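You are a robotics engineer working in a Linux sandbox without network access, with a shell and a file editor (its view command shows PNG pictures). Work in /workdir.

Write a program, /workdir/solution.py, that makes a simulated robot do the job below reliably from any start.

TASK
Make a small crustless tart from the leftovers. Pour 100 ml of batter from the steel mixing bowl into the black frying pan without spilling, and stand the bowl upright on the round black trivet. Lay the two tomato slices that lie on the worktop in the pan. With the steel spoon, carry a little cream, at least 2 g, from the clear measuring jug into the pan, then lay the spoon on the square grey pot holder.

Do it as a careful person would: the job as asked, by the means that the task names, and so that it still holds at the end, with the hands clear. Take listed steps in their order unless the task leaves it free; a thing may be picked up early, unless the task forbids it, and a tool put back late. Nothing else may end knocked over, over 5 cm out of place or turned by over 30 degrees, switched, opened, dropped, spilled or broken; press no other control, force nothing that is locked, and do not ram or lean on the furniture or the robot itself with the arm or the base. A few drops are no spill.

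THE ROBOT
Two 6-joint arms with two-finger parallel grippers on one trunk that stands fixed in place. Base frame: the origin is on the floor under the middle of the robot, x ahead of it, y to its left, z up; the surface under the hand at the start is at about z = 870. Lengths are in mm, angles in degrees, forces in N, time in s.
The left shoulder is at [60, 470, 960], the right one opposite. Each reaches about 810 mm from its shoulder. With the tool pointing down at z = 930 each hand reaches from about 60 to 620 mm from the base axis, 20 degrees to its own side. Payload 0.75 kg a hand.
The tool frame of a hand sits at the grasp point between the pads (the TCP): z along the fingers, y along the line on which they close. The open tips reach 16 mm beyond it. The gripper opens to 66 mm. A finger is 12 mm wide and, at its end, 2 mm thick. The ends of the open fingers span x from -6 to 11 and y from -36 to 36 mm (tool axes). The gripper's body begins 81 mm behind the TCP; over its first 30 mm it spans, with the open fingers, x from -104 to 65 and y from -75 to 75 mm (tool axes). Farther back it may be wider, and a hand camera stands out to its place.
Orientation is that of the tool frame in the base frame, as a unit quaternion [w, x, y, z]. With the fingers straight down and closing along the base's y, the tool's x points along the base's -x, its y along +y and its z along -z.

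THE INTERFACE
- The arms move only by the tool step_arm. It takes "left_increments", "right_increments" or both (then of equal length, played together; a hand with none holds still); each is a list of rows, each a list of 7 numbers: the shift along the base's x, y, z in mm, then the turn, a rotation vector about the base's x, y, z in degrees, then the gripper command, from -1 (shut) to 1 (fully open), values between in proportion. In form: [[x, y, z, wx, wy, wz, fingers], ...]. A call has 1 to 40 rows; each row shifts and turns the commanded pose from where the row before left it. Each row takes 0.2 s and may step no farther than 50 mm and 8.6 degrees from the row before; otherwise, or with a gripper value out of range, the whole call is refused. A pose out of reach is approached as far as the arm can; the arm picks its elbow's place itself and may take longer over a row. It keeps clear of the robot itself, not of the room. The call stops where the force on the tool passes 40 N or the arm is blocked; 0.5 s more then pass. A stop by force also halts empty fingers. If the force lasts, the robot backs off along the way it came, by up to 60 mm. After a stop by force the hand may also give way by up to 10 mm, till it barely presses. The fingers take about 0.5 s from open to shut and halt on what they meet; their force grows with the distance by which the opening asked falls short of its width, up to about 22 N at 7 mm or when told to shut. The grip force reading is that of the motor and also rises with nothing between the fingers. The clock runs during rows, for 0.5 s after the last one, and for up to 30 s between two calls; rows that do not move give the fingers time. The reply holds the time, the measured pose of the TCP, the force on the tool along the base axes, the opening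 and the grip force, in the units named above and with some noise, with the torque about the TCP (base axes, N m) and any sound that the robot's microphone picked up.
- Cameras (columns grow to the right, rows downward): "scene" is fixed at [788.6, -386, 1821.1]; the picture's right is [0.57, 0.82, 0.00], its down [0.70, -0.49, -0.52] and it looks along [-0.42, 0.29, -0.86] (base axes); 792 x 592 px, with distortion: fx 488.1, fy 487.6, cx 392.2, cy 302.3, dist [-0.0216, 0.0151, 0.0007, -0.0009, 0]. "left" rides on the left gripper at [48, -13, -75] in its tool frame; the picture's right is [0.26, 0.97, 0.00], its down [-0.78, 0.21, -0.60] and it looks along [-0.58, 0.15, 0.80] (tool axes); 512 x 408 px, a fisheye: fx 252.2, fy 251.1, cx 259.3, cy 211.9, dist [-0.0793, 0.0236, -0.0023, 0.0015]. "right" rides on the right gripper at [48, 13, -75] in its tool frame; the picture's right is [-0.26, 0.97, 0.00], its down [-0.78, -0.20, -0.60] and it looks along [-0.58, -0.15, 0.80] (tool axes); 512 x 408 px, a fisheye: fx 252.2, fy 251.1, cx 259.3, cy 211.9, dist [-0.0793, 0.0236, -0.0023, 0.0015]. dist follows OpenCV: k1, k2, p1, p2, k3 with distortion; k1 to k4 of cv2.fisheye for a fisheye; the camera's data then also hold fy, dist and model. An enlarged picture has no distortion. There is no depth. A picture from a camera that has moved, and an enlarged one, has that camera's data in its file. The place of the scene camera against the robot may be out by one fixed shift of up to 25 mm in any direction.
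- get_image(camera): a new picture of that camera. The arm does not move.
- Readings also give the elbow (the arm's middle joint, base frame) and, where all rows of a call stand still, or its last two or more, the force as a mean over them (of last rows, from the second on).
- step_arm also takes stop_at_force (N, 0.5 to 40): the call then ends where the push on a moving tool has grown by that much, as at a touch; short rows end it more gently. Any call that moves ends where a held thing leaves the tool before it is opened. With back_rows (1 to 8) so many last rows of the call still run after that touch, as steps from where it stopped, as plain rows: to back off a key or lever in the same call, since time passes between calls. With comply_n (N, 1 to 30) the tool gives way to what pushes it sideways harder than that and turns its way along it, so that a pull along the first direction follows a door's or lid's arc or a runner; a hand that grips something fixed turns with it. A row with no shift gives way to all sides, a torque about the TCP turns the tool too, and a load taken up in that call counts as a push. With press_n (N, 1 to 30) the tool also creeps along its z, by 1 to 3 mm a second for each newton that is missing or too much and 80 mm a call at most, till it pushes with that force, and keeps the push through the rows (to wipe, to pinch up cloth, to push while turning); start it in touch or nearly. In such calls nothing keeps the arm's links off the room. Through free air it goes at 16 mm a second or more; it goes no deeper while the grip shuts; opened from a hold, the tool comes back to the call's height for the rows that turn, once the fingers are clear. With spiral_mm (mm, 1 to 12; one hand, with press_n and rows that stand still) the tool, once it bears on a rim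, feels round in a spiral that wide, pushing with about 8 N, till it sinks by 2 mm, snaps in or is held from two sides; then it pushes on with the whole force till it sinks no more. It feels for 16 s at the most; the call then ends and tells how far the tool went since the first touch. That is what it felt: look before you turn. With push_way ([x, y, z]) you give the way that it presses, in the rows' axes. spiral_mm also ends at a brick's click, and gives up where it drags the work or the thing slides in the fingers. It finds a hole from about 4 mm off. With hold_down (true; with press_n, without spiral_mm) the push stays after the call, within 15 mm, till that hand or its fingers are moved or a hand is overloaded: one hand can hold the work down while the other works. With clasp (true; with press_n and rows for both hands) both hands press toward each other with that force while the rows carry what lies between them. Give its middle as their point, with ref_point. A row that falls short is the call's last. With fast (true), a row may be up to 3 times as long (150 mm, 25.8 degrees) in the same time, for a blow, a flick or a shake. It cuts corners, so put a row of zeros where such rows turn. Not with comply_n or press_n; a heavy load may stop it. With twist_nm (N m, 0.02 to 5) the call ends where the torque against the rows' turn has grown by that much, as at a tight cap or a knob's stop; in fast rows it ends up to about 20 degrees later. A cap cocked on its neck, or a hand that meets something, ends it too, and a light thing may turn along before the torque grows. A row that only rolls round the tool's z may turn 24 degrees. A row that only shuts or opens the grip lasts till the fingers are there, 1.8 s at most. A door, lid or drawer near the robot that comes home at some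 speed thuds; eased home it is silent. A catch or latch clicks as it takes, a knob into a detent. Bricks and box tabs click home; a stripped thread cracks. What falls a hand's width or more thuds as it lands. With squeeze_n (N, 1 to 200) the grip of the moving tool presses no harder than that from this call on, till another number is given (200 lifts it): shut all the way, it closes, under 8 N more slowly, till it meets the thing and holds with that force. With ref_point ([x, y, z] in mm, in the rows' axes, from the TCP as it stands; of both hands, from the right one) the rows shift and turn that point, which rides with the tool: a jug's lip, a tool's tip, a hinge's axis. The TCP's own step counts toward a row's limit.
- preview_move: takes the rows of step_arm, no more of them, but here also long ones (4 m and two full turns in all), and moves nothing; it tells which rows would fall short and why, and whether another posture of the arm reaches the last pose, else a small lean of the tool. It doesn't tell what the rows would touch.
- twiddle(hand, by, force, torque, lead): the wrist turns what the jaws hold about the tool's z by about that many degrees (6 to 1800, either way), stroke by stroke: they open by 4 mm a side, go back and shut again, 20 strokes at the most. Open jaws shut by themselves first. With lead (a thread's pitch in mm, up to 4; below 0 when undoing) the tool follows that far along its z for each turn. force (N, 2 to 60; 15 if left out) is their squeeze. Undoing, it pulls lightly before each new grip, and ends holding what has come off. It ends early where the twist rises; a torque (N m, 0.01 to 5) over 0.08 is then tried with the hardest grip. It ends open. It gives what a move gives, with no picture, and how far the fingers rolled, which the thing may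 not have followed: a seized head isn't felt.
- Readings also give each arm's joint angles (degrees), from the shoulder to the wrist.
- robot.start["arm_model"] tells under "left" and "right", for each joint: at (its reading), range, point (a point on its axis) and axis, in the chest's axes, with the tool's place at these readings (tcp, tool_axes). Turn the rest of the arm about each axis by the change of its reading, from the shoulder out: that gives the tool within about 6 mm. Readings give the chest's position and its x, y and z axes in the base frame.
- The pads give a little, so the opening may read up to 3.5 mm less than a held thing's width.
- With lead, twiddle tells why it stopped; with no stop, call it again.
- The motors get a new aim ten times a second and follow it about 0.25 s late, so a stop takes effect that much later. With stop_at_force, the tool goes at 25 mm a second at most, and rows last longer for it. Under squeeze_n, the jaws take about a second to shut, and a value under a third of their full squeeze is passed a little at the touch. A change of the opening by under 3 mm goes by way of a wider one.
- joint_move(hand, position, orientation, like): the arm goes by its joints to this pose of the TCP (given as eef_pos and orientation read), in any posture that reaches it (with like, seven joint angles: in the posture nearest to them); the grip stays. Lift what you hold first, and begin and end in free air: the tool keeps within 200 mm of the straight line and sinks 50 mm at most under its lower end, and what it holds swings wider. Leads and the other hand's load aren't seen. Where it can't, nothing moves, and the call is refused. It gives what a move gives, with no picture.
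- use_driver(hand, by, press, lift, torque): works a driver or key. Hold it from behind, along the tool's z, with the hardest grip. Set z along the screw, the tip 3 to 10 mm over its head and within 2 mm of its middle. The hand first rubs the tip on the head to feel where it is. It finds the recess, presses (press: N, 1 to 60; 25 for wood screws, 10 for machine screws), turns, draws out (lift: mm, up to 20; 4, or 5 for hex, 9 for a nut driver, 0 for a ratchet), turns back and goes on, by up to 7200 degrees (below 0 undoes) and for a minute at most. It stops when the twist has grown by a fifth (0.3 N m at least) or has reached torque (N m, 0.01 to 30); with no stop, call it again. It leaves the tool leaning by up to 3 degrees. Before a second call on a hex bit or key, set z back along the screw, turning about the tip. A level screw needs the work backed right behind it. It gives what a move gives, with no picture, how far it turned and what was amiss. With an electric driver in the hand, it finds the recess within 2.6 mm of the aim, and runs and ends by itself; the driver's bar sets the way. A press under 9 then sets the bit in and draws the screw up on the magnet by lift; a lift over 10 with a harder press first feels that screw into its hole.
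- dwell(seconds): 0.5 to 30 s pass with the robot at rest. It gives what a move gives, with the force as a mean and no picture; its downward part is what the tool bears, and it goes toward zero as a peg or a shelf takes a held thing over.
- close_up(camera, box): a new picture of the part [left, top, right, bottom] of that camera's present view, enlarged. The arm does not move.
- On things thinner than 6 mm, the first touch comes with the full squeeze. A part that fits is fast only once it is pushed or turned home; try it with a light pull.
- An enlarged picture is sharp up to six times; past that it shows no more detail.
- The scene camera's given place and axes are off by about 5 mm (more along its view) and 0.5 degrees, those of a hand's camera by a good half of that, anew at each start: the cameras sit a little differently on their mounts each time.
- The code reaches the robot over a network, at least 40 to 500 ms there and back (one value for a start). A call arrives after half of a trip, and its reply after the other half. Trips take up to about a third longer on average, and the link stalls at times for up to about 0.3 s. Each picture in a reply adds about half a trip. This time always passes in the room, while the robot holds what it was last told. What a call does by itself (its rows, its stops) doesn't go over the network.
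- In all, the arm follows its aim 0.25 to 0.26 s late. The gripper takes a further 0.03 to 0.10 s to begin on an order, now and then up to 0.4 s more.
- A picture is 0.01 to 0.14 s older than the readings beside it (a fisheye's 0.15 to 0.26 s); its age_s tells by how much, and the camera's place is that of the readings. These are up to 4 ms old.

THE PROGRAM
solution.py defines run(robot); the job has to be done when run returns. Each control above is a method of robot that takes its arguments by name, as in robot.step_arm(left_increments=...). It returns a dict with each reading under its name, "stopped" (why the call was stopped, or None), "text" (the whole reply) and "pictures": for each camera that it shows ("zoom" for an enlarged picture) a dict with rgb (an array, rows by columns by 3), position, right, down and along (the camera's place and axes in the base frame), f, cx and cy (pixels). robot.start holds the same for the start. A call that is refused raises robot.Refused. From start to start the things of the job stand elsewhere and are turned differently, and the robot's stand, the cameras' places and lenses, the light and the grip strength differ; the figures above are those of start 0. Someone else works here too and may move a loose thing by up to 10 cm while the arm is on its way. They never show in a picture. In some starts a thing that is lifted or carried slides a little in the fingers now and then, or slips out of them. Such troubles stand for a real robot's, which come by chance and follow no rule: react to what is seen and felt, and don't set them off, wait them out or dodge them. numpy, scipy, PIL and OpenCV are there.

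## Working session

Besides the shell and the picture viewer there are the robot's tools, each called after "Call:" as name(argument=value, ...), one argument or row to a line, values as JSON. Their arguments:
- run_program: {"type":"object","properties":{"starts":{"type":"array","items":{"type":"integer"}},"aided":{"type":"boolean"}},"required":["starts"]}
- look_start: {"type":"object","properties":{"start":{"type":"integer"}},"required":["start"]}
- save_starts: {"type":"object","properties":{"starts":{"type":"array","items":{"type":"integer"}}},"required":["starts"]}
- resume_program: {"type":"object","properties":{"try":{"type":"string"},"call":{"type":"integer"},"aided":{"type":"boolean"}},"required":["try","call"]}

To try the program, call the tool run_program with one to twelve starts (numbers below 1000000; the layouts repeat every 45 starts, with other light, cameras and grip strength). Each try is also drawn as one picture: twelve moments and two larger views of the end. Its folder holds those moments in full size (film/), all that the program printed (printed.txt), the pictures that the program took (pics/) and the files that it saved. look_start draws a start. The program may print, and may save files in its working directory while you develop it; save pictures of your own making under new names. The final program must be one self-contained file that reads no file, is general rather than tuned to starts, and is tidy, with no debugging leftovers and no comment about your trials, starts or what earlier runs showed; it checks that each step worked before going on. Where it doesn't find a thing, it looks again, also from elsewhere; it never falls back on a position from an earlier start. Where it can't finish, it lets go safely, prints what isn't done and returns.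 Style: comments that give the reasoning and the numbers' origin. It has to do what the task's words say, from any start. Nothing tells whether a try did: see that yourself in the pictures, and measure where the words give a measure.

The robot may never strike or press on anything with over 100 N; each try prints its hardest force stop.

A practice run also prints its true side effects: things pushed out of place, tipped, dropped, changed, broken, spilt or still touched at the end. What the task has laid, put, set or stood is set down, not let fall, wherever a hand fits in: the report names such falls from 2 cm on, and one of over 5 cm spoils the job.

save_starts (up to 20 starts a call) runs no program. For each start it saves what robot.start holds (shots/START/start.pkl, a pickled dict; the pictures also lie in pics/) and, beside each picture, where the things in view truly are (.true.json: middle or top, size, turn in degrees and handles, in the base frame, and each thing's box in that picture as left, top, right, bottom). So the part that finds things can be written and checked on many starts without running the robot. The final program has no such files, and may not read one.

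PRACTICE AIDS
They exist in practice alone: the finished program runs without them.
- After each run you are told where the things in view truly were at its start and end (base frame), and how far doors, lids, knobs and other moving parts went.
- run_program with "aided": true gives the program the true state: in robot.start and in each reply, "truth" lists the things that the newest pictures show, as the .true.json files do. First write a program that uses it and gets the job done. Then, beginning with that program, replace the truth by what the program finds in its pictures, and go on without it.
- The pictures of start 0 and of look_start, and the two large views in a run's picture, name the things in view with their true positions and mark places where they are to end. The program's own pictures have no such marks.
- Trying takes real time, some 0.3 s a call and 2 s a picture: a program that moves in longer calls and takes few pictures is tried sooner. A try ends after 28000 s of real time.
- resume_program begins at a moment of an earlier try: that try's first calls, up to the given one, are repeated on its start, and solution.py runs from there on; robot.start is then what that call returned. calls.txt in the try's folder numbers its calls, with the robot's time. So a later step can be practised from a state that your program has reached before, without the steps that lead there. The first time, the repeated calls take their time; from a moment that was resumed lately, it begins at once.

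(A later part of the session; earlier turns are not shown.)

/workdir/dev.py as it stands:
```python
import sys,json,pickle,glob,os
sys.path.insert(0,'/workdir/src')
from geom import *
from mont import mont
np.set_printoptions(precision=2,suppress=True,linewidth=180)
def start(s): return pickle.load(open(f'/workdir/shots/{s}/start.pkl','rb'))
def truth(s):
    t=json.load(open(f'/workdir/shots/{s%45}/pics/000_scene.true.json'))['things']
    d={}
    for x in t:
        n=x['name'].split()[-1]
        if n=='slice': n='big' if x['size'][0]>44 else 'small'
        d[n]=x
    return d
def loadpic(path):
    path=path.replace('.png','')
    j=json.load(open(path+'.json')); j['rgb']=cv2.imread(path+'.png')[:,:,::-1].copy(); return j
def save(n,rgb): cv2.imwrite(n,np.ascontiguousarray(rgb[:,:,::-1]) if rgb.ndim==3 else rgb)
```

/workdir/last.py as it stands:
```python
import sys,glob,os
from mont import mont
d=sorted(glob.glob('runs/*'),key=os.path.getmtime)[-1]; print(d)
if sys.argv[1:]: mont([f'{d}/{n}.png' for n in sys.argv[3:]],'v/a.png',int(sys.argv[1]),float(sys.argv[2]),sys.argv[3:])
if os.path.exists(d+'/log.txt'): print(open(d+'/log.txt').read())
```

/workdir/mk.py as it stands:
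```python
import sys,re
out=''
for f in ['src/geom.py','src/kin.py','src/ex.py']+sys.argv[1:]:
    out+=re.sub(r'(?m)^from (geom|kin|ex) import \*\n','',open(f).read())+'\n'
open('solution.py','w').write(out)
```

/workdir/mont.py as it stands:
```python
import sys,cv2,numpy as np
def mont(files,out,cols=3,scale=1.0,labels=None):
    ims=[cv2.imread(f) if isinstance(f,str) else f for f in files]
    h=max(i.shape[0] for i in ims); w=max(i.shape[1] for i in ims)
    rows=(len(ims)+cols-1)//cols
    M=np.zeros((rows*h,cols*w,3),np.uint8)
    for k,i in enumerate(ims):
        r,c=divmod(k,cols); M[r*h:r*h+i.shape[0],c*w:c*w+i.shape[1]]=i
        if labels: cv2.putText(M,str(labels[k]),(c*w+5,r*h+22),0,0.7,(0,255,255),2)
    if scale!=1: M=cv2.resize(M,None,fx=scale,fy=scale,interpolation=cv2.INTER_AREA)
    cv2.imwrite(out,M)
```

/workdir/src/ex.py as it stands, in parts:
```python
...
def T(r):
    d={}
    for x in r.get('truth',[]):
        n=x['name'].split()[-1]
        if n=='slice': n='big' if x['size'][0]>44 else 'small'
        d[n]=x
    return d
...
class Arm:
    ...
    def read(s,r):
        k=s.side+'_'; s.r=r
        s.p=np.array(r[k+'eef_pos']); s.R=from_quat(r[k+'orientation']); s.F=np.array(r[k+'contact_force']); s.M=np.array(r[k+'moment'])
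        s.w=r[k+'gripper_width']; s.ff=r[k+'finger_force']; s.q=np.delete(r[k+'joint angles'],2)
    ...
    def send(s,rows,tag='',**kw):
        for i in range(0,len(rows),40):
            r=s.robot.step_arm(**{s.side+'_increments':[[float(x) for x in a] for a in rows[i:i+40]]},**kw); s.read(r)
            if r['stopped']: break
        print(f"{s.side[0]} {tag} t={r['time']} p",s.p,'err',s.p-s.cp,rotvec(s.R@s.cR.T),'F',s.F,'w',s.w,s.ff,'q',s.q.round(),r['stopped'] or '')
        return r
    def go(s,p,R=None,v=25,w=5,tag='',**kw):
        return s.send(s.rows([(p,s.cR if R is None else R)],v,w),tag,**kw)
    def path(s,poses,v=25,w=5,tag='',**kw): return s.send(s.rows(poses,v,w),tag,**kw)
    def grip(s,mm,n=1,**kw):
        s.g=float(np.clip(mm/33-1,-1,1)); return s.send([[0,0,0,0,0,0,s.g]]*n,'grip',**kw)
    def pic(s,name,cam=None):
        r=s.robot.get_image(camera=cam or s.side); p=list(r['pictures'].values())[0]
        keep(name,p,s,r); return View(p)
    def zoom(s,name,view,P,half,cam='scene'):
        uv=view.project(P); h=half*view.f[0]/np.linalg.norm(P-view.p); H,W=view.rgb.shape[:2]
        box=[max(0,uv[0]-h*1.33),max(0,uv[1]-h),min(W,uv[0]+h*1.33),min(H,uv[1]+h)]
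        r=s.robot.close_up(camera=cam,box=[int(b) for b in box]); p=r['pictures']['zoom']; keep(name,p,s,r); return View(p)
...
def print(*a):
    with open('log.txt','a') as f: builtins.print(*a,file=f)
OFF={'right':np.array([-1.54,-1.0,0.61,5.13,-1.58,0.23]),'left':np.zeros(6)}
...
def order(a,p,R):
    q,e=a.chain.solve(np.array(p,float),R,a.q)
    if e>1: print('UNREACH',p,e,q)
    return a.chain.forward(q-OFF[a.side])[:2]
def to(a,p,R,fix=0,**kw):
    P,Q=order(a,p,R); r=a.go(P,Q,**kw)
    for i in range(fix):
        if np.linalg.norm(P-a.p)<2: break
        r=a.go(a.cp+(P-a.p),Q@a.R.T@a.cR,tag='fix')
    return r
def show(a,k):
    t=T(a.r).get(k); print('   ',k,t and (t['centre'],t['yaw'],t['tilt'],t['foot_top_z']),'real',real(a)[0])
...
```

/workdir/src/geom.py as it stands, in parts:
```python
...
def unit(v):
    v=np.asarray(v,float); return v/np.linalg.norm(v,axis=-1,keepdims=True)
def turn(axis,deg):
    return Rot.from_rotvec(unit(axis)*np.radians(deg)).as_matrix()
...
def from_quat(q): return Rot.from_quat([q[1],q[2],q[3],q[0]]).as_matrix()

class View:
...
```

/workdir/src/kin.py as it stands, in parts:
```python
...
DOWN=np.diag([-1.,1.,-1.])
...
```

View /workdir/v/a.png

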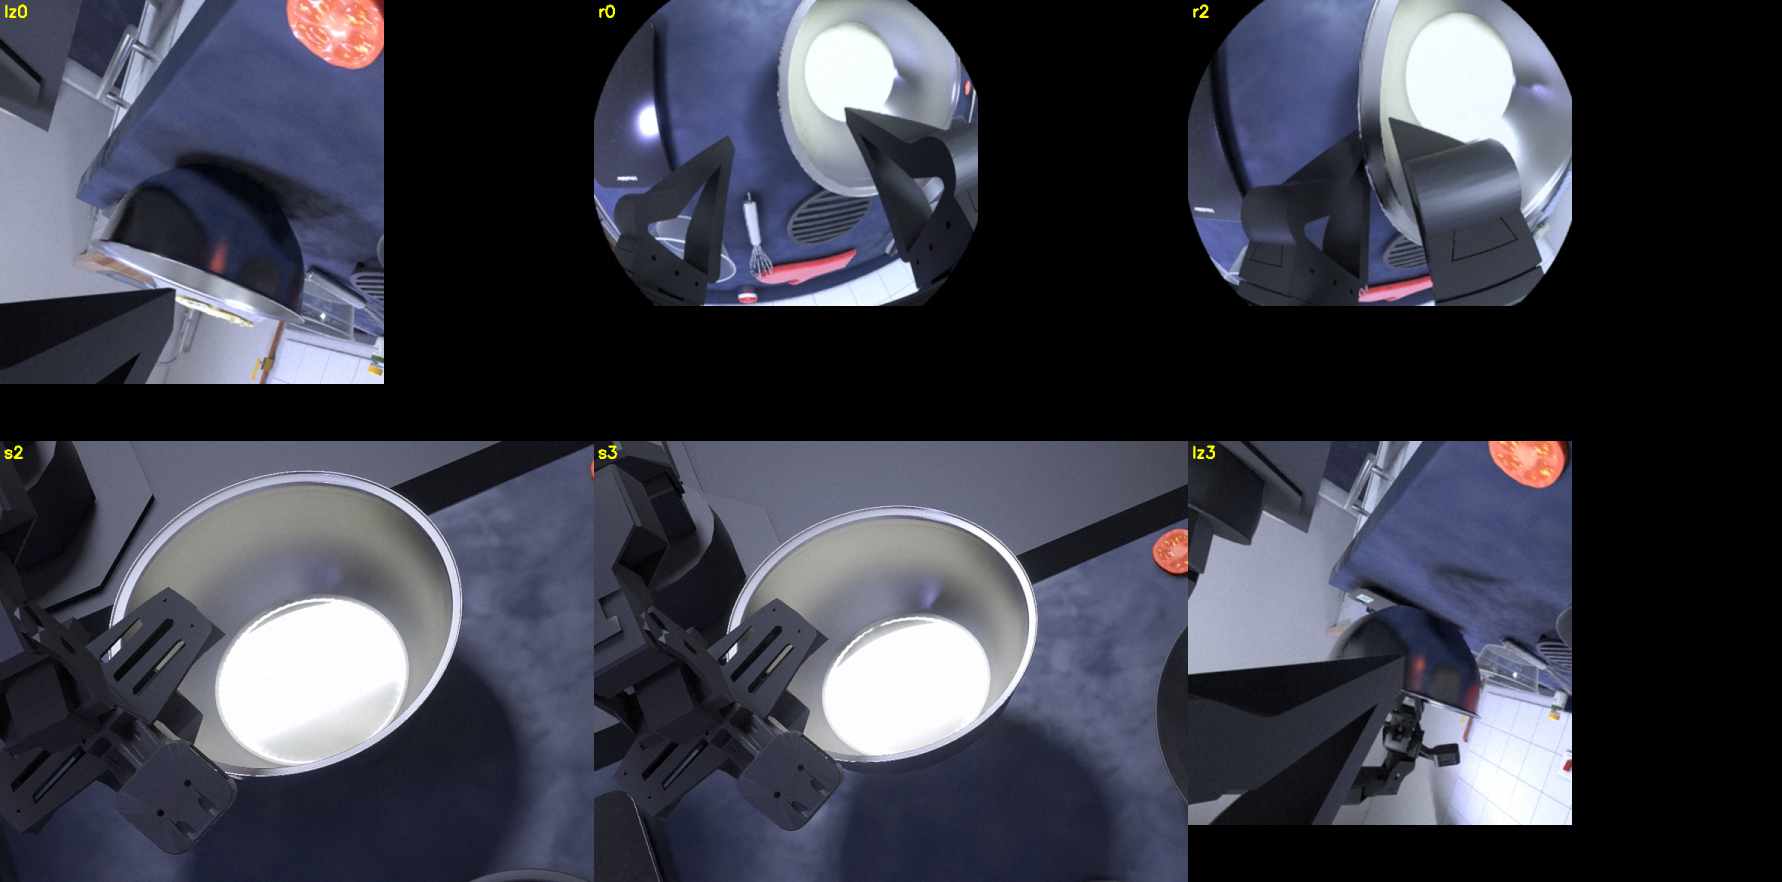

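```bash
cd /workdir && sed -i "s/        d\[n\]=x/        if 'clear' in x['name']: n='clear'\n        d[n]=x/" src/ex.py dev.py && cat > fastik.py <<'E'
from dev import *
from kin import *
def aim(z,ydir):
    z=unit(z); y=unit(ydir-z*(z@ydir)); return np.array([np.cross(y,z),y,z]).T
def ik(p,R,side):
    sg=1 if side=='right' else -1
    w=p-199.7*R[:,2]-[60,-470*sg,960]
    a=np.arctan2(w[1],w[0]); r=np.hypot(w[0],w[1]); d=np.hypot(r,w[2])
    slack=605.9-d; d=min(d,605.8)
    up=np.arctan2(r,w[2])-np.arccos((305.9**2+d*d-300**2)/(2*305.9*d))
    bend=np.pi-np.arccos((305.9**2+300**2-d*d)/(2*305.9*300))
    f=up+bend; rad=np.array([np.cos(a),np.sin(a),0]); s=np.cross(Z,rad)
    fa=rad*np.sin(f)+Z*np.cos(f); dn=np.cross(s,fa)
    z=R[:,2]; q5=np.arccos(np.clip(z@fa,-1,1)); q4=np.arctan2(z@s,z@dn)
    ax=unit(np.cross(fa,z)); q6=np.arctan2(np.cross(ax,R[:,1])@z,ax@R[:,1])
    return np.degrees([sg*a,up,bend,sg*q4,q5,sg*q6])+[0,-11.24,11.24,0,0,0],slack
if __name__=='__main__':
    s=start(0)
    for sd in('left','right'): print(ik(np.array(s[sd+'_eef_pos']),from_quat(s[sd+'_orientation']),sd),s[sd+'_joint angles'])
    lean=np.radians(14)
    for pan in ((490,-30),(590,-30),(590,20)):
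      pan=np.r_[pan,0.]; rad=unit(pan-[60,-470,0])
      print(pan)
      for phi in (90,110,130,180):
        row=[]
        for dl in (-90,-60,-45,-30,-15,0,15,30,45,60,90):
            d=turn(Z,dl)@-rad; out=turn(Z,phi)@d
            z=-Z*np.cos(lean)-out*np.sin(lean); G=aim(z,-out); g=out*104+z*25
            sl=[];Q=[]
            for th in range(0,76,15):
                Tt=turn(np.cross(Z,d),th); lip=pan+Z*(945+100*max(0,1-th/70))
                q,k=ik(lip+Tt@(g-d*104),Tt@G,'right'); sl.append(k);Q.append(q)
            Q=np.array(Q)
            row.append(f'{dl}:{sl[0]:.0f}/{sl[-1]:.0f} q5 {Q[:,4].min():.0f}-{Q[:,4].max():.0f}')
        print(phi,' | '.join(row))
E
python3 fastik.py
```

```text
(array([ 59.59,   9.67,  61.54,  -0.1 , 109.4 ,  59.45]), np.float64(57.44043300939552)) [59.5, 9.7, 0.0, 61.5, 0.0, 109.5, 59.4]
(array([ 60.03,  17.89,  49.65,  -0.1 , 113.07,  59.88]), np.float64(33.71610922627838)) [60.1, 17.9, 0.0, 49.7, -0.1, 113.1, 59.8]
[490. -30.   0.]
90 -90:62/101 q5 73-87 | -60:-13/164 q5 43-103 | -45:-56/171 q5 25-104 | -30:-99/159 q5 14-106 | -15:-137/130 q5 15-108 | 0:-171/89 q5 30-110 | 15:-198/41 q5 48-113 | 30:-216/-10 q5 68-115 | 45:-227/-60 q5 81-117 | 60:-228/-106 q5 93-119 | 90:-204/-179 q5 116-121
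110 -90:43/81 q5 78-87 | -60:-53/135 q5 47-106 | -45:-101/140 q5 28-108 | -30:-146/129 q5 9-110 | -15:-185/103 q5 12-112 | 0:-216/66 q5 31-114 | 15:-238/22 q5 50-115 | 30:-251/-24 q5 70-117 | 45:-254/-69 q5 81-119 | 60:-247/-111 q5 93-120 | 90:-203/-177 q5 116-121
130 -90:8/45 q5 87-99 | -60:-99/93 q5 54-110 | -45:-149/99 q5 36-111 | -30:-192/93 q5 21-113 | -15:-228/74 q5 20-115 | 0:-254/46 q5 34-116 | 15:-269/11 q5 53-118 | 30:-274/-28 q5 70-119 | 45:-269/-66 q5 81-120 | 60:-252/-103 q5 92-120 | 90:-190/-162 q5 115-120
180 -90:-105/-73 q5 108-115 | -60:-206/-27 q5 85-117 | -45:-245/-7 q5 74-118 | -30:-273/9 q5 57-119 | -15:-290/19 q5 45-119 | 0:-296/23 q5 41-119 | 15:-290/19 q5 45-119 | 30:-273/9 q5 57-119 | 45:-245/-7 q5 74-118 | 60:-206/-27 q5 85-117 | 90:-105/-73 q5 108-115
[590. -30.   0.]
90 -90:-2/32 q5 84-100 | -60:-79/93 q5 47-101 | -45:-122/100 q5 29-102 | -30:-165/89 q5 9-104 | -15:-205/61 q5 11-106 | 0:-240/20 q5 31-108 | 15:-267/-28 q5 52-111 | 30:-286/-79 q5 66-113 | 45:-297/-129 q5 79-115 | 60:-298/-176 q5 91-117 | 90:-273/-250 q5 115-120
110 -90:-21/13 q5 89-101 | -60:-118/66 q5 50-104 | -45:-167/71 q5 31-106 | -30:-213/60 q5 16-108 | -15:-253/35 q5 20-110 | 0:-285/-2 q5 45-112 | 15:-308/-46 q5 55-114 | 30:-322/-92 q5 67-116 | 45:-325/-138 q5 79-117 | 60:-317/-181 q5 91-118 | 90:-272/-248 q5 115-120
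130 -90:-55/-22 q5 97-104 | -60:-165/25 q5 59-107 | -45:-216/32 q5 42-109 | -30:-260/26 q5 32-111 | -15:-297/7 q5 37-113 | 0:-324/-21 q5 48-115 | 15:-340/-56 q5 57-116 | 30:-345/-95 q5 67-118 | 45:-339/-134 q5 79-118 | 60:-322/-172 q5 90-119 | 90:-257/-232 q5 113-119
180 -90:-170/-141 q5 107-112 | -60:-274/-94 q5 83-115 | -45:-314/-73 q5 71-117 | -30:-343/-57 q5 62-117 | -15:-361/-47 q5 55-118 | 0:-367/-43 q5 53-118 | 15:-361/-47 q5 55-118 | 30:-343/-57 q5 62-117 | 45:-314/-73 q5 71-117 | 60:-274/-94 q5 83-115 | 90:-170/-141 q5 107-112
[590.  20.   0.]
90 -90:-32/0 q5 92-99 | -60:-108/62 q5 49-100 | -45:-152/68 q5 29-101 | -30:-196/57 q5 9-103 | -15:-236/29 q5 14-105 | 0:-271/-11 q5 38-108 | 15:-298/-59 q5 51-110 | 30:-318/-110 q5 65-113 | 45:-329/-161 q5 78-115 | 60:-330/-208 q5 90-117 | 90:-305/-282 q5 114-119
110 -90:-50/-17 q5 93-100 | -60:-148/35 q5 52-103 | -45:-197/40 q5 34-105 | -30:-244/29 q5 22-107 | -15:-284/4 q5 31-109 | 0:-316/-33 q5 43-111 | 15:-340/-76 q5 54-113 | 30:-353/-123 q5 66-115 | 45:-356/-169 q5 79-117 | 60:-349/-212 q5 91-118 | 90:-303/-280 q5 114-119
130 -90:-84/-52 q5 96-103 | -60:-194/-5 q5 67-106 | -45:-246/1 q5 52-108 | -30:-291/-5 q5 46-110 | -15:-328/-23 q5 43-112 | 0:-355/-52 q5 47-114 | 15:-372/-87 q5 56-116 | 30:-377/-125 q5 67-117 | 45:-371/-165 q5 78-118 | 60:-354/-203 q5 90-118 | 90:-288/-264 q5 113-118
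180 -90:-199/-171 q5 106-111 | -60:-305/-124 q5 82-115 | -45:-345/-103 q5 70-116 | -30:-375/-87 q5 61-117 | -15:-393/-77 q5 54-117 | 0:-399/-73 q5 51-118 | 15:-393/-77 q5 54-117 | 30:-375/-87 q5 61-117 | 45:-345/-103 q5 70-116 | 60:-305/-124 q5 82-115 | 90:-199/-171 q5 106-111
```

```bash
cd /workdir && cat > exp/bowl.py <<'E'
lean=np.radians(12); DEPTH=30
def gpose(base,out,Tt=np.eye(3)):
    z=-Z*np.cos(lean)-out*np.sin(lean); return base+Tt@(Z*105+out*104+z*DEPTH),Tt@aim(z,-out)
def take(R,b,out):
    p,G=gpose(b,out); z=G[:,2]
    to(R,p-z*110,G); to(R,p-z*60,G,1); to(R,p,G,2,v=10)
    R.grip(20); R.grip(0); show(R,'bowl')
    R.go(R.cp+Z*90,v=6); show(R,'bowl')
def put(R,b,out):
    p,G=gpose(b,out); z=G[:,2]
    to(R,p+Z*60,G,v=15,w=4); to(R,p+Z*5,G,1,v=5); to(R,p-Z*5,G,v=2); show(R,'bowl')
    R.grip(20); R.grip(50); R.go(R.cp-z*110,v=12); show(R,'bowl')
def weigh(R,name):
    s=np.array([415,-630,888.]); put(R,s,Y)
    to(R,[330,-600,1080],turn(Y,15)@DOWN); R.grip(66,2); v=R.pic(name+'v'); R.zoom(name,v,np.array([294,-630,888.]),50,'right')
    to(R,[440,-630,1090],turn(Y,15)@DOWN); R.grip(66,2); v=R.pic(name+'t'); R.zoom(name+'tz',v,s+Z*100,125,'right')
    to(R,[300,-400,1100],DOWN)
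    take(R,np.r_[T(R.r)['bowl']['centre'][:2],888],Y)
def pourpose(pan,th):
    rad=unit(pan-[60,-470,0]); d=turn(Z,-80)@-rad; out=turn(Z,90)@d
    Tt=turn(np.cross(Z,d),th); lip=pan-d*20+Z*(955+95*max(0,1-(th/70)**1.5))
    return gpose(lip-Tt@(d*104+Z*105),out,Tt)
E
cat > exp/e3.py <<'E'
def run(robot):
    L,R=Arm(robot,'left'),Arm(robot,'right')
    t=T(robot.start); b=np.r_[t['bowl']['centre'][:2],870]; sc=View(robot.start['pictures']['scene'])
    pan=np.r_[t['pan']['centre'][:2],0]-X*88
    R.zoom('s0',sc,b+Z*80,130)
    d=unit([1,-0.9,0]); L.go([310,150,1090],aim(-Z+0.6*d,np.cross(Z,d)))
    take(R,b,unit([-1,-1,0]))
    weigh(R,'w0')
    to(R,*pourpose(pan,0),v=15,w=4); show(R,'bowl'); R.zoom('s1',sc,np.array(T(R.r)['bowl']['centre'])+Z*30,130); R.pic('r1')
    prev=0
    for th in (20,35,45,50,53,56,59,62):
        R.path([order(R,*pourpose(pan,a)) for a in np.linspace(prev,th,4)[1:]],w=2,tag=th); prev=th
        R.grip(0,10); show(R,'bowl'); L.pic(f'l{th}')
    R.pic('s2','scene')
    R.path([order(R,*pourpose(pan,a)) for a in np.linspace(prev,0,10)[1:]],w=3); R.grip(0,5); show(R,'bowl')
    R.zoom('s3',sc,np.array(T(R.r)['bowl']['centre'])+Z*30,130); R.pic('r3'); L.pic('l0')
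    weigh(R,'w1')
    R.zoom('s4',sc,pan+Z*890,150)
E
python3 mk.py exp/bowl.py exp/e3.py
```

```text
(no output)
```

Call:
run_program(
  starts=[30],
  aided=true,
)

```text
start 30: the program ran to its end; ended at 185 s after 93 calls; force stops 0; side effects: tomato bowl was pushed out of place; scale was pushed out of place; whisk was pushed out of place; trivet was pushed out of place; mixing bowl is still touched; picture: runs/007_start30/film.png
truly, at the start (base frame, mm): steel mixing bowl middle [338.0, -319.0, 922.0], turned 76.0 degrees; frying pan middle [578.0, -30.0, 913.0], turned 0.0 degrees; trivet middle [600.0, -290.0, 879.0], turned -90.0 degrees; tomato slice middle [269.0, -51.0, 873.0], turned -28.0 degrees; tomato slice middle [273.0, 80.0, 873.0], turned 45.0 degrees; steel spoon middle [344.0, 146.0, 881.0], turned -1.0 degrees; measuring jug middle [440.0, 216.0, 942.0], turned -90.0 degrees; pot holder middle [370.0, 448.0, 876.0], turned -41.0 degrees
truly, at the end (base frame, mm): steel mixing bowl middle [424.0, -682.0, 935.0], turned -23.0 degrees; frying pan middle [578.0, -30.0, 913.0], turned 0.0 degrees; trivet middle [678.0, -169.0, 879.0], turned -98.0 degrees; tomato slice middle [269.0, -51.0, 873.0], turned -28.0 degrees; tomato slice middle [273.0, 80.0, 873.0], turned 45.0 degrees; steel spoon middle [344.0, 146.0, 881.0], turned -1.0 degrees; measuring jug middle [440.0, 216.0, 942.0], turned -90.0 degrees; pot holder middle [370.0, 448.0, 876.0], turned -41.0 degrees; clear plastic bowl middle [649.0, -596.0, 906.0], turned -138.0 degrees; kitchen scale middle [277.0, -720.0, 877.0], turned -142.0 degrees; top worktop drawer middle [468.0, -497.0, 746.0], slid to 0.0 (shut 0.0, open 475.0); kitchen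 scale tare button middle [180.0, -687.0, 885.0], slid to -0.0 (shut 0.0, open 2.0); whisk middle [725.0, -389.0, 895.0], turned -52.0 degrees; second worktop drawer middle [468.0, -497.0, 610.0], slid to 0.0 (shut 0.0, open 475.0); left pan support middle [718.0, -910.0, 872.0], turned -90.0 degrees
truly, parts that move: kitchen scale tare button slides from 0 (shut) to 2 (open) mm: -0 at the start, -0 to -0 on the way, -0 at the end; top worktop drawer slides from 0 (shut) to 475 (open) mm: 0 at the start, 0 to 0 on the way, 0 at the end; second worktop drawer slides from 0 (shut) to 475 (open) mm: 0 at the start, 0 to 0 on the way, 0 at the end; oven timer dial turns from 0 (shut) to 300 (open) degrees: 0 at the start, 0 to 0 on the way, 0 at the end; third worktop drawer slides from 0 (shut) to 475 (open) mm: 0 at the start, 0 to 0 on the way, 0 at the end
```

```bash
cd /workdir; python3 last.py 4 0.6 w0 w1 s1 r1 l45 l53 l59 l62 s2 s3 r3 s4 | grep -v -e fix -e grip | cut -c1-170 | tail -52
```

```text
UNREACH [ 523.3 -171.2 1053.1] 326.4349987968354 [  48.3   23.2   74.3  -52.9   67.6 -175. ]
UNREACH [ 522.4 -170.5 1052.8] 323.16855082541747 [  48.7   23.2   74.9  -54.2   67.6 -175. ]
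r 53 t=100.3 p [ 521.2 -164.4  972.9] err [ -1.2   0.7 -87.6] [-1.1  1.3 -1.5] F [ 6.   6.  -5.6] w 10.7 32.8 q [  50.   30.   81.  -63.   65. -164.] 
    bowl ([581.0, -238.0, 1001.0], -7.0, 33, [874.0, 1127.0]) real [ 519.5 -172.2  965.1]
UNREACH [ 521.4 -169.9 1052.5] 319.8860496691267 [  49.1   23.2   75.4  -55.5   67.6 -175. ]
UNREACH [ 520.5 -169.2 1052.2] 316.59250081270386 [  49.5   23.2   76.   -56.8   67.7 -175. ]
UNREACH [ 519.5 -168.5 1051.8] 313.2909258408858 [  49.9   23.3   76.5  -58.    67.8 -175. ]
r 56 t=104.7 p [ 518.3 -160.5  978.6] err [ -0.9   1.6 -81.8] [-0.6  1.  -1.3] F [ 4.8  4.  -3.6] w 10.7 32.5 q [  52.   30.   82.  -67.   66. -164.] 
    bowl ([579.0, -230.0, 1011.0], -3.0, 37, [878.0, 1144.0]) real [ 517.1 -169.7  969.4]
UNREACH [ 518.5 -167.8 1051.4] 309.9846519958515 [  50.2   23.3   77.1  -59.3   67.9 -175. ]
UNREACH [ 517.4 -167.1 1051. ] 306.67819628381704 [  50.6   23.4   77.6  -60.6   68.  -175. ]
UNREACH [ 516.4 -166.4 1050.5] 303.37474330100133 [  51.    23.5   78.1  -61.8   68.2 -175. ]
r 59 t=109.0 p [ 515.1 -158.6  982.6] err [ -0.6   0.3 -77.2] [-0.3  0.5 -1.2] F [4.8 4.5 0.4] w 10.7 33.2 q [  53.   30.   84.  -71.   67. -164.] 
    bowl ([576.0, -224.0, 1021.0], 1.0, 41, [881.0, 1160.0]) real [ 514.1 -168.7  972.7]
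UNREACH [ 515.3 -165.7 1050. ] 300.0776660969827 [  51.4   23.6   78.6  -63.1   68.3 -175. ]
UNREACH [ 514.2 -164.9 1049.5] 296.7909332557228 [  51.7   23.7   79.1  -64.3   68.5 -175. ]
UNREACH [ 513.1 -164.2 1048.9] 293.51771539874665 [  52.1   23.8   79.6  -65.5   68.8 -175. ]
r 62 t=113.4 p [ 511.  -155.6  986.9] err [ -1.1  -0.1 -72. ] [ 0.4  0.2 -1.3] F [1.5 0.5 0.6] w 10.7 32.8 q [  54.   30.   85.  -74.   68. -164.] 
    bowl ([572.0, -217.0, 1028.0], 4.0, 45, [883.0, 1174.0]) real [ 510.6 -167.1  975.8]
UNREACH [ 520.4 -169.1 1052.2] 316.2245705131796 [  49.5   23.2   76.   -56.9   67.7 -175. ]
UNREACH [ 526.6 -173.4 1053.7] 338.56682199112 [  46.9   23.3   72.1  -48.    67.8 -175. ]
UNREACH [ 531.8 -177.  1053.5] 359.3784701710198 [  44.1   24.    67.9  -39.3   69.1 -175. ]
UNREACH [ 535.9 -179.7 1051.8] 377.70144953784643 [  41.4   25.2   63.5  -30.8   71.3 -175. ]
UNREACH [ 538.7 -181.7 1048.6] 392.92555532174623 [  38.7   26.9   59.1  -22.8   74.4 -175. ]
UNREACH [ 540.3 -182.7 1044. ] 404.79781853192003 [  36.2   29.    54.7  -15.2   78.1 -175. ]
UNREACH [ 540.5 -182.9 1038. ] 413.3564731975157 [  33.8   31.4   50.5   -8.1   82.  -175. ]
UNREACH [ 539.5 -182.2 1030.4] 418.8788546786963 [  31.5   33.9   46.6   -1.4   85.9 -175. ]
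UNREACH [ 537.2 -180.7 1020.7] 420.53932044943264 [  29.8   37.5   41.9    4.    91.  -175. ]
r  t=124.1 p [ 535.2 -182.8  953.6] err [ -0.6   1.8 -59.4] [-1.8 -0.9  0.9] F [-18.   -8.6   1.6] w 15.8 33.3 q [  32.   37.   55.   -3.   80. -175.] 
    bowl ([568.0, -269.0, 926.0], -35.0, 7, [857.0, 996.0]) real [ 536.9 -178.8  960.5]
UNREACH [ 415.  -532.2 1023.7] 23.154927560977434 [  -3.3   -0.2   98.1  -12.1   81.6 -175. ]
r  t=132.8 p [ 416.4 -533.2  956. ] err [  1.6   6.7 -69.1] [-0.9  1.8  1.3] F [19.6  5.1  3.2] w 10.9 33.1 q [  -0.    5.  106.  -19.   73. -171.] 
UNREACH [ 415.  -532.2  968.7] 15.258628954188177 [  -3.3    2.1  106.   -12.6   71.5 -175. ]
r  t=135.9 p [ 419.4 -536.3  924.5] err [  4.2   3.2 -45.3] [-1.5 -2.   0.4] F [ 2.2  7.3 26. ] w 19.0 33.1 q [  -0.    6.  111.  -21.   63. -170.] 
UNREACH [ 415.  -532.2  958.7] 13.74144541236632 [  -3.3    2.7  107.3  -12.8   69.7 -175. ]
r  t=143.3 p [ 422.5 -537.9  920.3] err [  7.3   1.5 -39.4] [-1.9 -2.7 -0.2] F [-2.1  8.6 36.5] w 20.6 33.1 q [  -0.    7.  112.  -21.   62. -169.] 
    bowl ([403.0, -630.0, 932.0], -65.0, 19, [834.0, 1030.0]) real [ 421.4 -531.9  919.2]
r  t=148.6 p [ 414.3 -518.   991.1] err [ -0.9  -1.5 -76.2] [-1.4  2.9 -0.7] F [ 0.3 -0.6 -9.3] w 49.6 0.0 q [   2.    4.  101.  -18.   81. -173.] 
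    bowl ([408.0, -638.0, 922.0], -63.0, 0, [870.0, 975.0]) real [ 413.6 -510.3  989.2]
r  t=156.5 p [ 326.4 -607.  1012. ] err [  0.1   0.9 -69.3] [ 1.9  1.  -0. ] F [14.9 -4.6  3.7] w 49.6 0.1 q [-21.   1. 101.  -9.  96. -22.] 
r  t=160.2 p [ 432.  -632.8 1023.2] err [ -5.1   0.7 -65.8] [ 1.3  0.1 -0.4] F [-16.2   5.4  -7.7] w 65.6 0.0 q [-20.  21.  70.  -9. 105. -20.] 
r  t=164.8 p [ 301.7 -411.1 1033.2] err [ -0.4  -0.3 -66.5] [ 0.8  0.9 -0.3] F [11.7  3.7  5.3] w 65.6 0.1 q [ 17. -19. 115.  -4.  87.  16.] 
UNREACH [ 436.  -551.4 1071.3] 39.68469098867399 [  -6.     3.6   84.3  -11.9   90.8 -175. ]
r  t=172.3 p [ 429.6 -554.8 1008. ] err [ -5.3   3.5 -64.2] [-1.   1.7 -0.4] F [-11.    1.3  -1. ] w 65.6 0.0 q [  -4.    6.   95.  -18.   83. -170.] 
UNREACH [ 436.  -561.8 1022.3] 38.357610177504974 [  -7.6    4.3   92.8  -12.    81.5 -175. ]
r  t=173.7 p [ 433.9 -565.8  963.9] err [ -1.2   2.9 -59.3] [-1.   1.2 -0.4] F [1.7 0.3 5.6] w 65.6 0.0 q [  -5.    8.  100.  -19.   74. -171.] 
UNREACH [ 436.  -574.2  963.7] 36.57608731018316 [  -9.4    7.   100.8  -12.5   70.6 -175. ]
r  t=178.1 p [ 434.1 -578.7  907.5] err [ -1.2   1.9 -56.7] [-1.1  0.8 -0.4] F [2.1 1.7 8.6] w 65.6 0.0 q [  -7.   12.  106.  -20.   64. -170.] 
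    bowl ([435.0, -684.0, 926.0], -15.0, 4, [865.0, 988.0]) real [ 438.  -573.   965.8]
r  t=184.5 p [ 436.8 -578.4  978.7] err [  -3.     5.1 -152.8] [-0.7  3.6 -0.5] F [ -1.   -0.7 -11.4] w 14.1 32.9 q [  -8.    8.   98.  -17.   75. -176.] 
    bowl ([424.0, -682.0, 935.0], -23.0, 11, [860.0, 1011.0]) real [ 437.6 -571.8  978.2]
```

View /workdir/v/a.png

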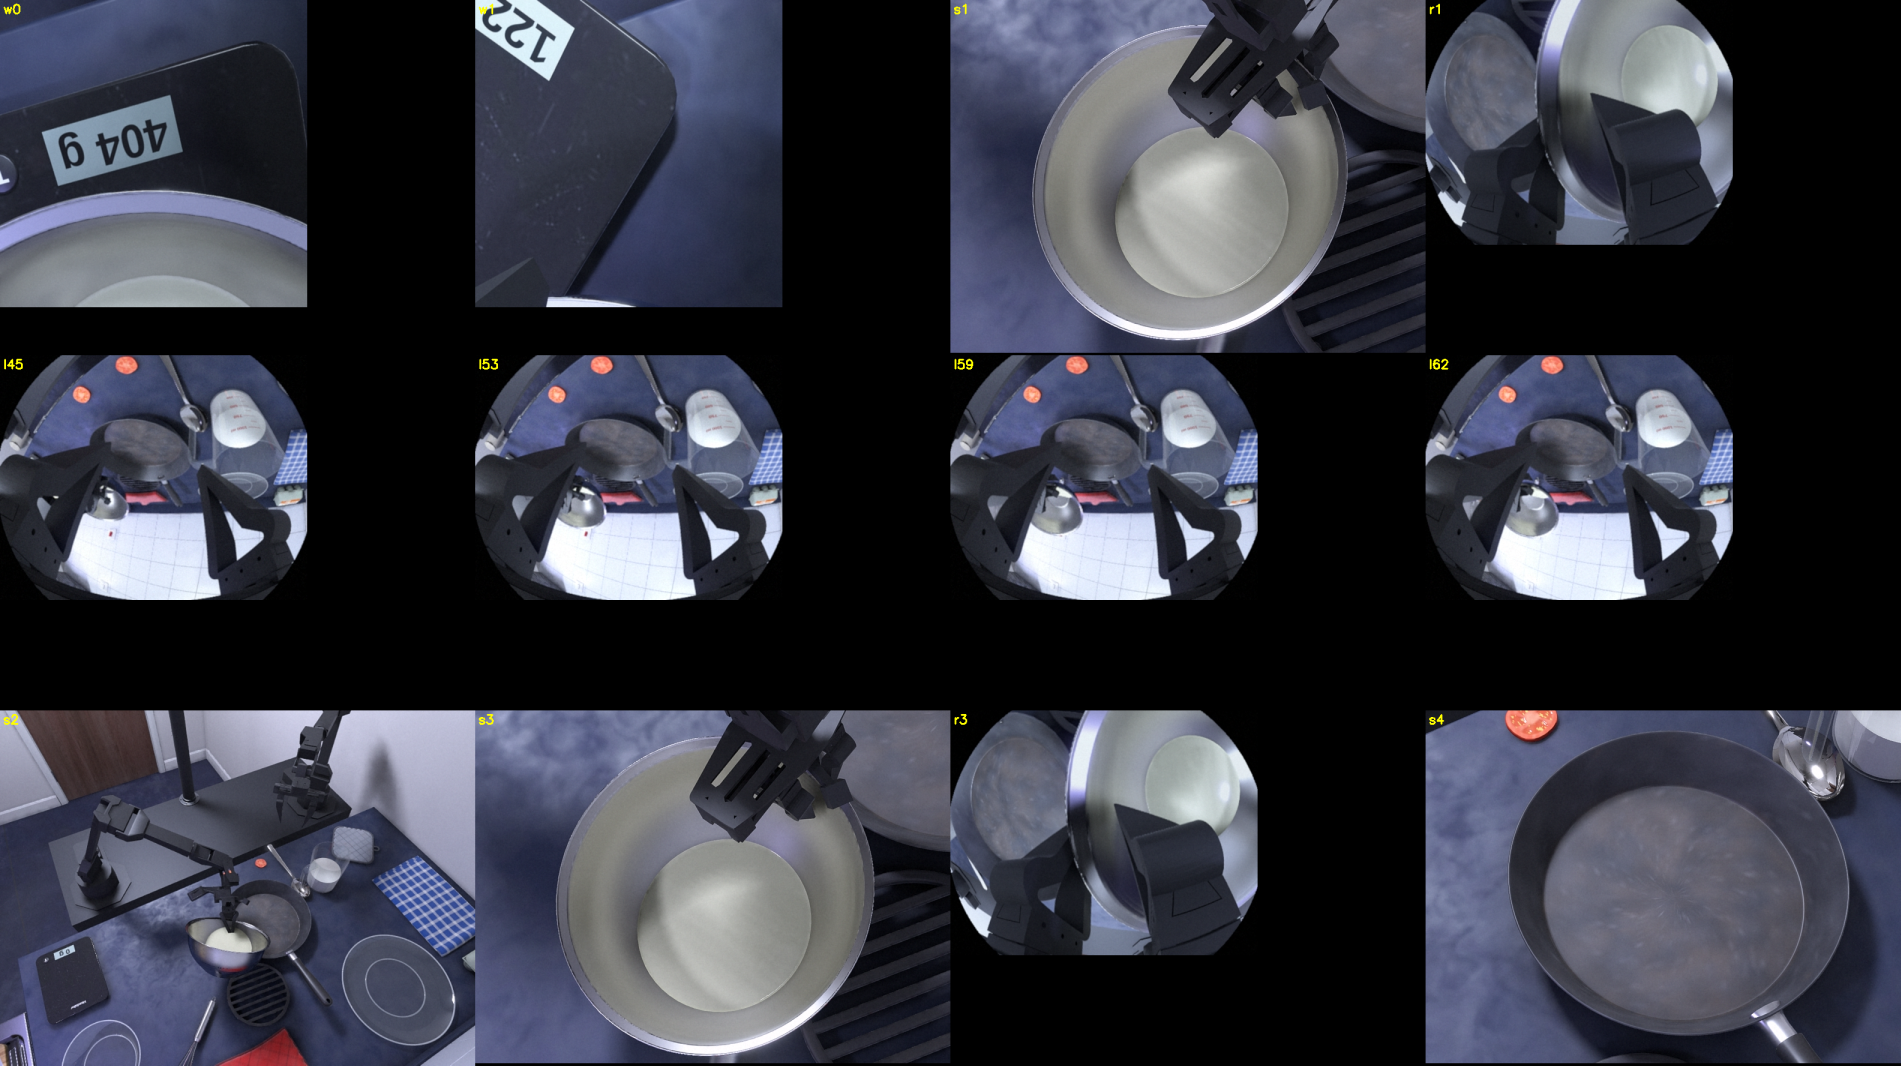

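```bash
cd /workdir && grep -v -e UNREACH runs/007_start30/log.txt | head -36 | sed 's/  */ /g' | cut -c1-220; python3 -c "
from dev import *
for s in (0,1,2,3,30):
  st=start(s)
  for sd in ('left','right'):
    m=st['arm_model'][sd]; P=np.array(m['point']); print(s,sd,m['at'],P[1],np.linalg.norm(P[3]-P[1]).round(1),np.linalg.norm(P[5]-P[3]).round(1),np.linalg.norm(m['tcp']-P[5]).round(1),st['chest position'])
"
```

```text
l t=3.2 p [ 309.2 150. 1086.5] err [-0.8 0. -3.5] [ 0.7 1.3 -0.1] F [ 8. -13.9 6.3] w 65.9 0.0 q [ 55. -10. 101. -7. 60. 15.] 
r t=6.5 p [ 251.9 -417.7 1056.2] err [-1.5 -1. 5. ] [-0.2 -0.2 0.3] F [8.1 2.9 7.4] w 65.9 0.1 q [ 14. -36. 123. 1. 85. 57.] 
r t=7.8 p [ 258.4 -410.1 1011.3] err [-2. -1.6 9.2] [ 0.3 -0.9 0. ] F [-0.7 -2.9 6.4] w 65.9 0.1 q [ 16. -35. 131. 1. 75. 57.] 
r fix t=8.8 p [ 260.3 -408.1 1001.2] err [-2.2 -1.2 8.3] [ 0.3 -1.1 0. ] F [ 0.2 -1.4 6.7] w 65.9 0.0 q [ 16. -34. 132. 1. 73. 58.] 
r t=10.7 p [ 265.5 -400. 952.6] err [-3. -2.3 9.4] [ 0.4 -1.2 -0. ] F [ 0.4 -1.5 6.6] w 65.9 0.1 q [ 18. -30. 140. 2. 61. 58.] 
r fix t=11.7 p [ 268.7 -398.5 942.3] err [-2.8 -3.1 8.6] [ 0.3 -1.1 -0.1] F [ 0.2 -1.2 7.5] w 65.9 0.0 q [ 18. -28. 140. 2. 60. 58.] 
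r grip t=12.8 p [ 268.5 -398.2 941.5] err [-3. -2.8 7.8] [ 0.3 -1. 0.1] F [ 0.3 -1.7 6.8] w 20.2 0.0 q [ 18. -27. 140. 2. 59. 58.] 
r grip t=13.9 p [ 268.9 -397.7 941.7] err [-2.6 -2.3 8. ] [ 0.4 -1.1 0.1] F [-0.2 -2.6 5.8] w 11.7 33.2 q [ 18. -27. 140. 2. 59. 58.] 
 bowl ([338.0, -320.0, 922.0], 75.0, 0, [870.0, 975.0]) real [ 269.3 -388.2 944.2]
r t=17.6 p [ 267.9 -398.6 1019.2] err [-3.6 -3.2 -4.5] [-0.6 1.3 0. ] F [ 2.5 0.8 -12.9] w 10.6 33.1 q [ 18. -30. 126. 1. 78. 58.] 
 bowl ([331.0, -319.0, 987.0], 77.0, 8, [913.0, 1060.0]) real [ 266.9 -387. 1021.4]
r t=25.1 p [ 408.7 -540.1 1022.5] err [-6.1 -0.1 -2.6] [-0.1 1.5 0.1] F [-14.2 1.5 -10.3] w 10.6 32.9 q [ -2. 0. 98. -17. 84. 174.] 
r t=28.2 p [ 412.9 -543.1 978. ] err [-2.3 -3.6 8.2] [-0.8 0.4 -0.8] F [ 0.5 2.2 10.1] w 10.6 33.4 q [ -2. 3. 105. -18. 75. 175.] 
r fix t=29.1 p [ 413.9 -541. 972.2] err [-3.5 -5. 10.6] [-1.3 0.1 -1.2] F [ 0.2 1.9 10.7] w 11.2 33.0 q [ -2. 3. 106. -18. 73. 175.] 
r t=30.5 p [ 414. -541.4 969.8] err [-1.2 -2. 10.1] [-0.7 -0.2 -0.5] F [ 1.9 2.5 11.9] w 11.4 33.2 q [ -2. 3. 106. -19. 73. 175.] 
 bowl ([419.0, -638.0, 942.0], -55.0, 2, [884.0, 999.0]) real [ 413.7 -534.1 968.4]
r grip t=31.9 p [ 412.6 -542.7 964.6] err [-2.6 -3.3 4.9] [-0.8 0.6 -0.4] F [-0.2 0.2 4.4] w 20.3 0.0 q [ -2. 3. 106. -19. 73. 175.] 
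r grip t=33.0 p [ 412.6 -542.7 963.7] err [-2.6 -3.3 4. ] [-0.8 0.8 -0.3] F [-5.9 0.1 0.5] w 50.4 0.2 q [ -2. 4. 106. -19. 73. 175.] 
r t=35.7 p [ 412.8 -522.3 1057.5] err [-2.4 -5.8 -9.8] [-1. 2.9 -0.6] F [ 0.7 -1.5 -8.4] w 50.4 0.0 q [ 1. 2. 90. -18. 93. 172.] 
 bowl ([418.0, -637.0, 940.0], -55.0, 0, [888.0, 993.0]) real [ 412.8 -514.6 1055.5]
r t=43.6 p [ 325.4 -610.6 1085.3] err [-0.9 -2.7 4. ] [ 0.8 -0.3 -0.6] F [-6.7 2.6 -3.8] w 50.4 0.2 q [-21. -1. 89. -10. 108. -24.] 
r grip t=44.9 p [ 325.4 -610.8 1085.4] err [-0.9 -2.9 4.1] [ 0.9 -0.2 -0.4] F [-7.4 3.3 -2.1] w 65.9 0.0 q [-22. -1. 89. -10. 108. -24.] 
r t=47.3 p [ 433. -636.7 1092.1] err [-4.1 -3.2 3.1] [ 0.8 0.3 -0.3] F [-19.7 6.8 -11.2] w 65.9 0.0 q [-20. 23. 54. -10. 119. -23.] 
r grip t=48.4 p [ 434.3 -637.3 1092.7] err [-2.8 -3.8 3.7] [ 0.8 0.3 -0.3] F [-20.3 5.8 -12.1] w 65.9 0.1 q [-20. 23. 53. -10. 120. -23.] 
r t=52.0 p [ 302.6 -414.2 1100.8] err [ 0.6 -3.4 1.1] [ 0.4 1. -0.3] F [10.7 3.3 7.8] w 65.9 0.1 q [ 16. -19. 102. -4. 100. 15.] 
r t=60.0 p [ 414.4 -524.9 1074.7] err [-3.3 -0.9 2. ] [-0.7 1.3 -0.4] F [-13.6 -0.6 -6.6] w 65.9 0.1 q [ 1. 1. 88. -18. 94. -175.] 
r t=61.3 p [ 416.2 -534. 1029.9] err [-1.7 0.4 6.2] [-0.6 0.9 -0.1] F [1.7 1.1 6.4] w 65.9 0.1 q [ -0. 1. 96. -18. 85. -175.] 
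r fix t=62.2 p [ 418.7 -535.9 1021.9] err [-0.9 -1.1 4.3] [-0.8 1. -0.1] F [2.8 1.2 7.1] w 65.9 0.1 q [ -1. 2. 97. -18. 83. -175.] 
r t=64.1 p [ 416.2 -547. 970.9] err [-1.8 -0.7 6.2] [-0.5 0.5 -0.2] F [1.9 0.5 6.7] w 65.9 0.1 q [ -3. 4. 105. -18. 74. -175.] 
r fix t=65.0 p [ 418.4 -547.6 964.2] err [-1.5 -2. 5.7] [-0.8 0.7 -0.3] F [1.9 1. 6.1] w 65.9 0.1 q [ -3. 4. 105. -18. 72. -175.] 
r grip t=66.3 p [ 418.4 -547.2 962.7] err [-1.5 -1.6 4.2] [-0.7 1. -0.2] F [-3.9 1. 1.5] w 20.5 0.1 q [ -3. 4. 105. -18. 72. -175.] 
r grip t=67.5 p [ 418.7 -549.8 963.4] err [-1.2 -4.2 4.9] [-1.5 1.2 1.1] F [ 0.4 -0.7 4.9] w 13.0 33.0 q [ -3. 4. 105. -19. 72. -176.] 
 bowl ([409.0, -646.0, 942.0], -60.0, 3, [881.0, 1003.0]) real [ 418.4 -542.8 962.1]
r t=69.2 p [ 415.6 -544.3 972.5] err [ -4.3 1.3 -76. ] [-0.8 2.7 -0.7] F [ -4. -0.1 -11.9] w 11.2 33.3 q [ -2. 4. 103. -18. 76. -175.] 
 bowl ([401.0, -638.0, 944.0], -63.0, 4, [880.0, 1008.0]) real [ 415.5 -536.9 971.1]
r t=75.1 p [ 537.7 -194.8 949.7] err [ 1.8 -10.3 -63. ] [-2.5 -0.1 -2.2] F [-20. -15.1 1.1] w 17.3 32.7 q [ 31. 36. 57. -2. 79. -173.] 
0 left [59.52, 9.69, 0.0, 61.49, 0.0, 109.48, 59.41] [ 60. 470.   0.] 305.9 300.0 199.7 [-0.2, -0.1, 960.0]
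0 right [60.05, 17.88, 0.0, 49.67, -0.07, 113.13, 59.84] [  60. -470.    0.] 305.8 300.1 199.8 [-0.2, -0.1, 960.0]
1 left [59.7, 11.25, 0.0, 59.43, 0.04, 109.94, 59.65] [ 60. 470.   0.] 305.8 300.1 199.7 [-0.0, 0.1, 959.9]
1 right [60.2, 19.29, 0.0, 47.53, -0.09, 113.93, 59.96] [  60. -470.    0.] 305.9 300.0 199.8 [-0.0, 0.1, 959.9]
2 left [60.06, 18.39, 0.0, 48.89, 0.0, 113.47, 60.0] [ 60. 470.   0.] 305.9 300.0 199.7 [-0.1, -0.0, 959.9]
2 right [59.78, 13.38, 0.0, 56.39, -0.03, 110.99, 59.71] [  60. -470.    0.] 305.9 300.0 199.7 [-0.1, -0.0, 959.9]
3 left [59.81, 13.06, 0.01, 56.81, -0.05, 110.65, 59.74] [ 60. 470.   0.] 305.9 299.9 199.7 [0.1, 0.2, 960.1]
3 right [60.39, 21.79, 0.0, 43.62, 0.0, 115.38, 60.23] [  60. -470.    0.] 305.8 300.1 199.8 [0.1, 0.2, 960.1]
30 left [60.19, 19.57, 0.0, 47.0, 0.0, 114.1, 60.09] [ 60. 470.   0.] 305.8 300.0 199.7 [-0.1, -0.0, 960.0]
30 right [59.67, 11.71, 0.0, 58.66, -0.08, 110.26, 59.57] [  60. -470.    0.] 305.9 300.0 199.7 [-0.1, -0.0, 960.0]
```

```bash
cd /workdir && sed -i 's/lean=np.radians(12)/lean=np.radians(17)/; s/put(R,s,Y)/put(R,s,unit([-1,.2,0]))/; s/888\],Y)/888],unit([-1,.2,0]))/; /to(R,\[300,-400,1100\],DOWN)/d' exp/bowl.py && python3 - <<'E'
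s=open('/workdir/src/ex.py').read()
s=s.replace("    if e>1: print('UNREACH',p,e,q)","    if e>8: raise RuntimeError(f'UNREACH {p} {e} {q}')")
s=s.replace("r['stopped'] or '')\n","r['stopped'] or '',[(k,v) for k,v in r.items() if k not in KNOWN and 'allow' not in k and not k.startswith(('left_','right_'))] or '')\n        if r['stopped'] or np.linalg.norm(s.p-s.cp)>35: s.cp=s.p.copy(); s.cR=s.R.copy(); print('RESYNC')\n")
s=s.replace("LOG=[]","KNOWN=('stopped','text','time','chest position','chest axes','truth','pictures')")
s=s.replace("builtins.print(*a,file=f)","builtins.print(' '.join(' '.join(map(str,a)).split()),file=f)")
open('/workdir/src/ex.py','w').write(s)
E
sed -i 's/L.go(\[310,150,1090\],aim(-Z+0.6\*d,np.cross(Z,d)))/L.go([330,160,1130],aim(-Z+0.8*d,np.cross(Z,d)))/; s/unit(\[1,-0.9,0\])/unit([1,-1.4,0])/' exp/e3.py; python3 mk.py exp/bowl.py exp/e3.py
```

```text
(no output)
```

Call:
run_program(
  starts=[30],
  aided=true,
)

```text
start 30: the program ran to its end; ended at 160 s after 90 calls; force stops 0; side effects: mixing bowl is still touched; picture: runs/008_start30/film.png
truly, at the start (base frame, mm): steel mixing bowl middle [338.0, -319.0, 922.0], turned 76.0 degrees; frying pan middle [578.0, -30.0, 913.0], turned 0.0 degrees; trivet middle [600.0, -290.0, 879.0], turned -90.0 degrees; tomato slice middle [269.0, -51.0, 873.0], turned -28.0 degrees; tomato slice middle [273.0, 80.0, 873.0], turned 45.0 degrees; steel spoon middle [344.0, 146.0, 881.0], turned -1.0 degrees; measuring jug middle [440.0, 216.0, 942.0], turned -90.0 degrees; pot holder middle [370.0, 448.0, 876.0], turned -41.0 degrees
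truly, at the end (base frame, mm): steel mixing bowl middle [419.0, -629.0, 1014.0], turned 19.0 degrees; frying pan middle [578.0, -30.0, 913.0], turned 0.0 degrees; trivet middle [600.0, -290.0, 879.0], turned -90.0 degrees; tomato slice middle [269.0, -51.0, 873.0], turned -28.0 degrees; tomato slice middle [273.0, 80.0, 873.0], turned 45.0 degrees; steel spoon middle [344.0, 146.0, 881.0], turned -1.0 degrees; measuring jug middle [440.0, 216.0, 942.0], turned -90.0 degrees; pot holder middle [370.0, 448.0, 876.0], turned -41.0 degrees; kitchen scale middle [380.0, -630.0, 879.0], turned -90.0 degrees; clear plastic bowl middle [635.0, -575.0, 906.0], turned -90.0 degrees; top worktop drawer middle [468.0, -497.0, 746.0], slid to 0.0 (shut 0.0, open 475.0); whisk middle [655.0, -435.0, 897.0], turned 2.0 degrees
truly, parts that move: kitchen scale tare button slides from 0 (shut) to 2 (open) mm: -0 at the start, -0 to -0 on the way, -0 at the end; top worktop drawer slides from 0 (shut) to 475 (open) mm: 0 at the start, 0 to 0 on the way, 0 at the end; second worktop drawer slides from 0 (shut) to 475 (open) mm: 0 at the start, 0 to 0 on the way, 0 at the end; oven timer dial turns from 0 (shut) to 300 (open) degrees: 0 at the start, 0 to 0 on the way, 0 at the end
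```

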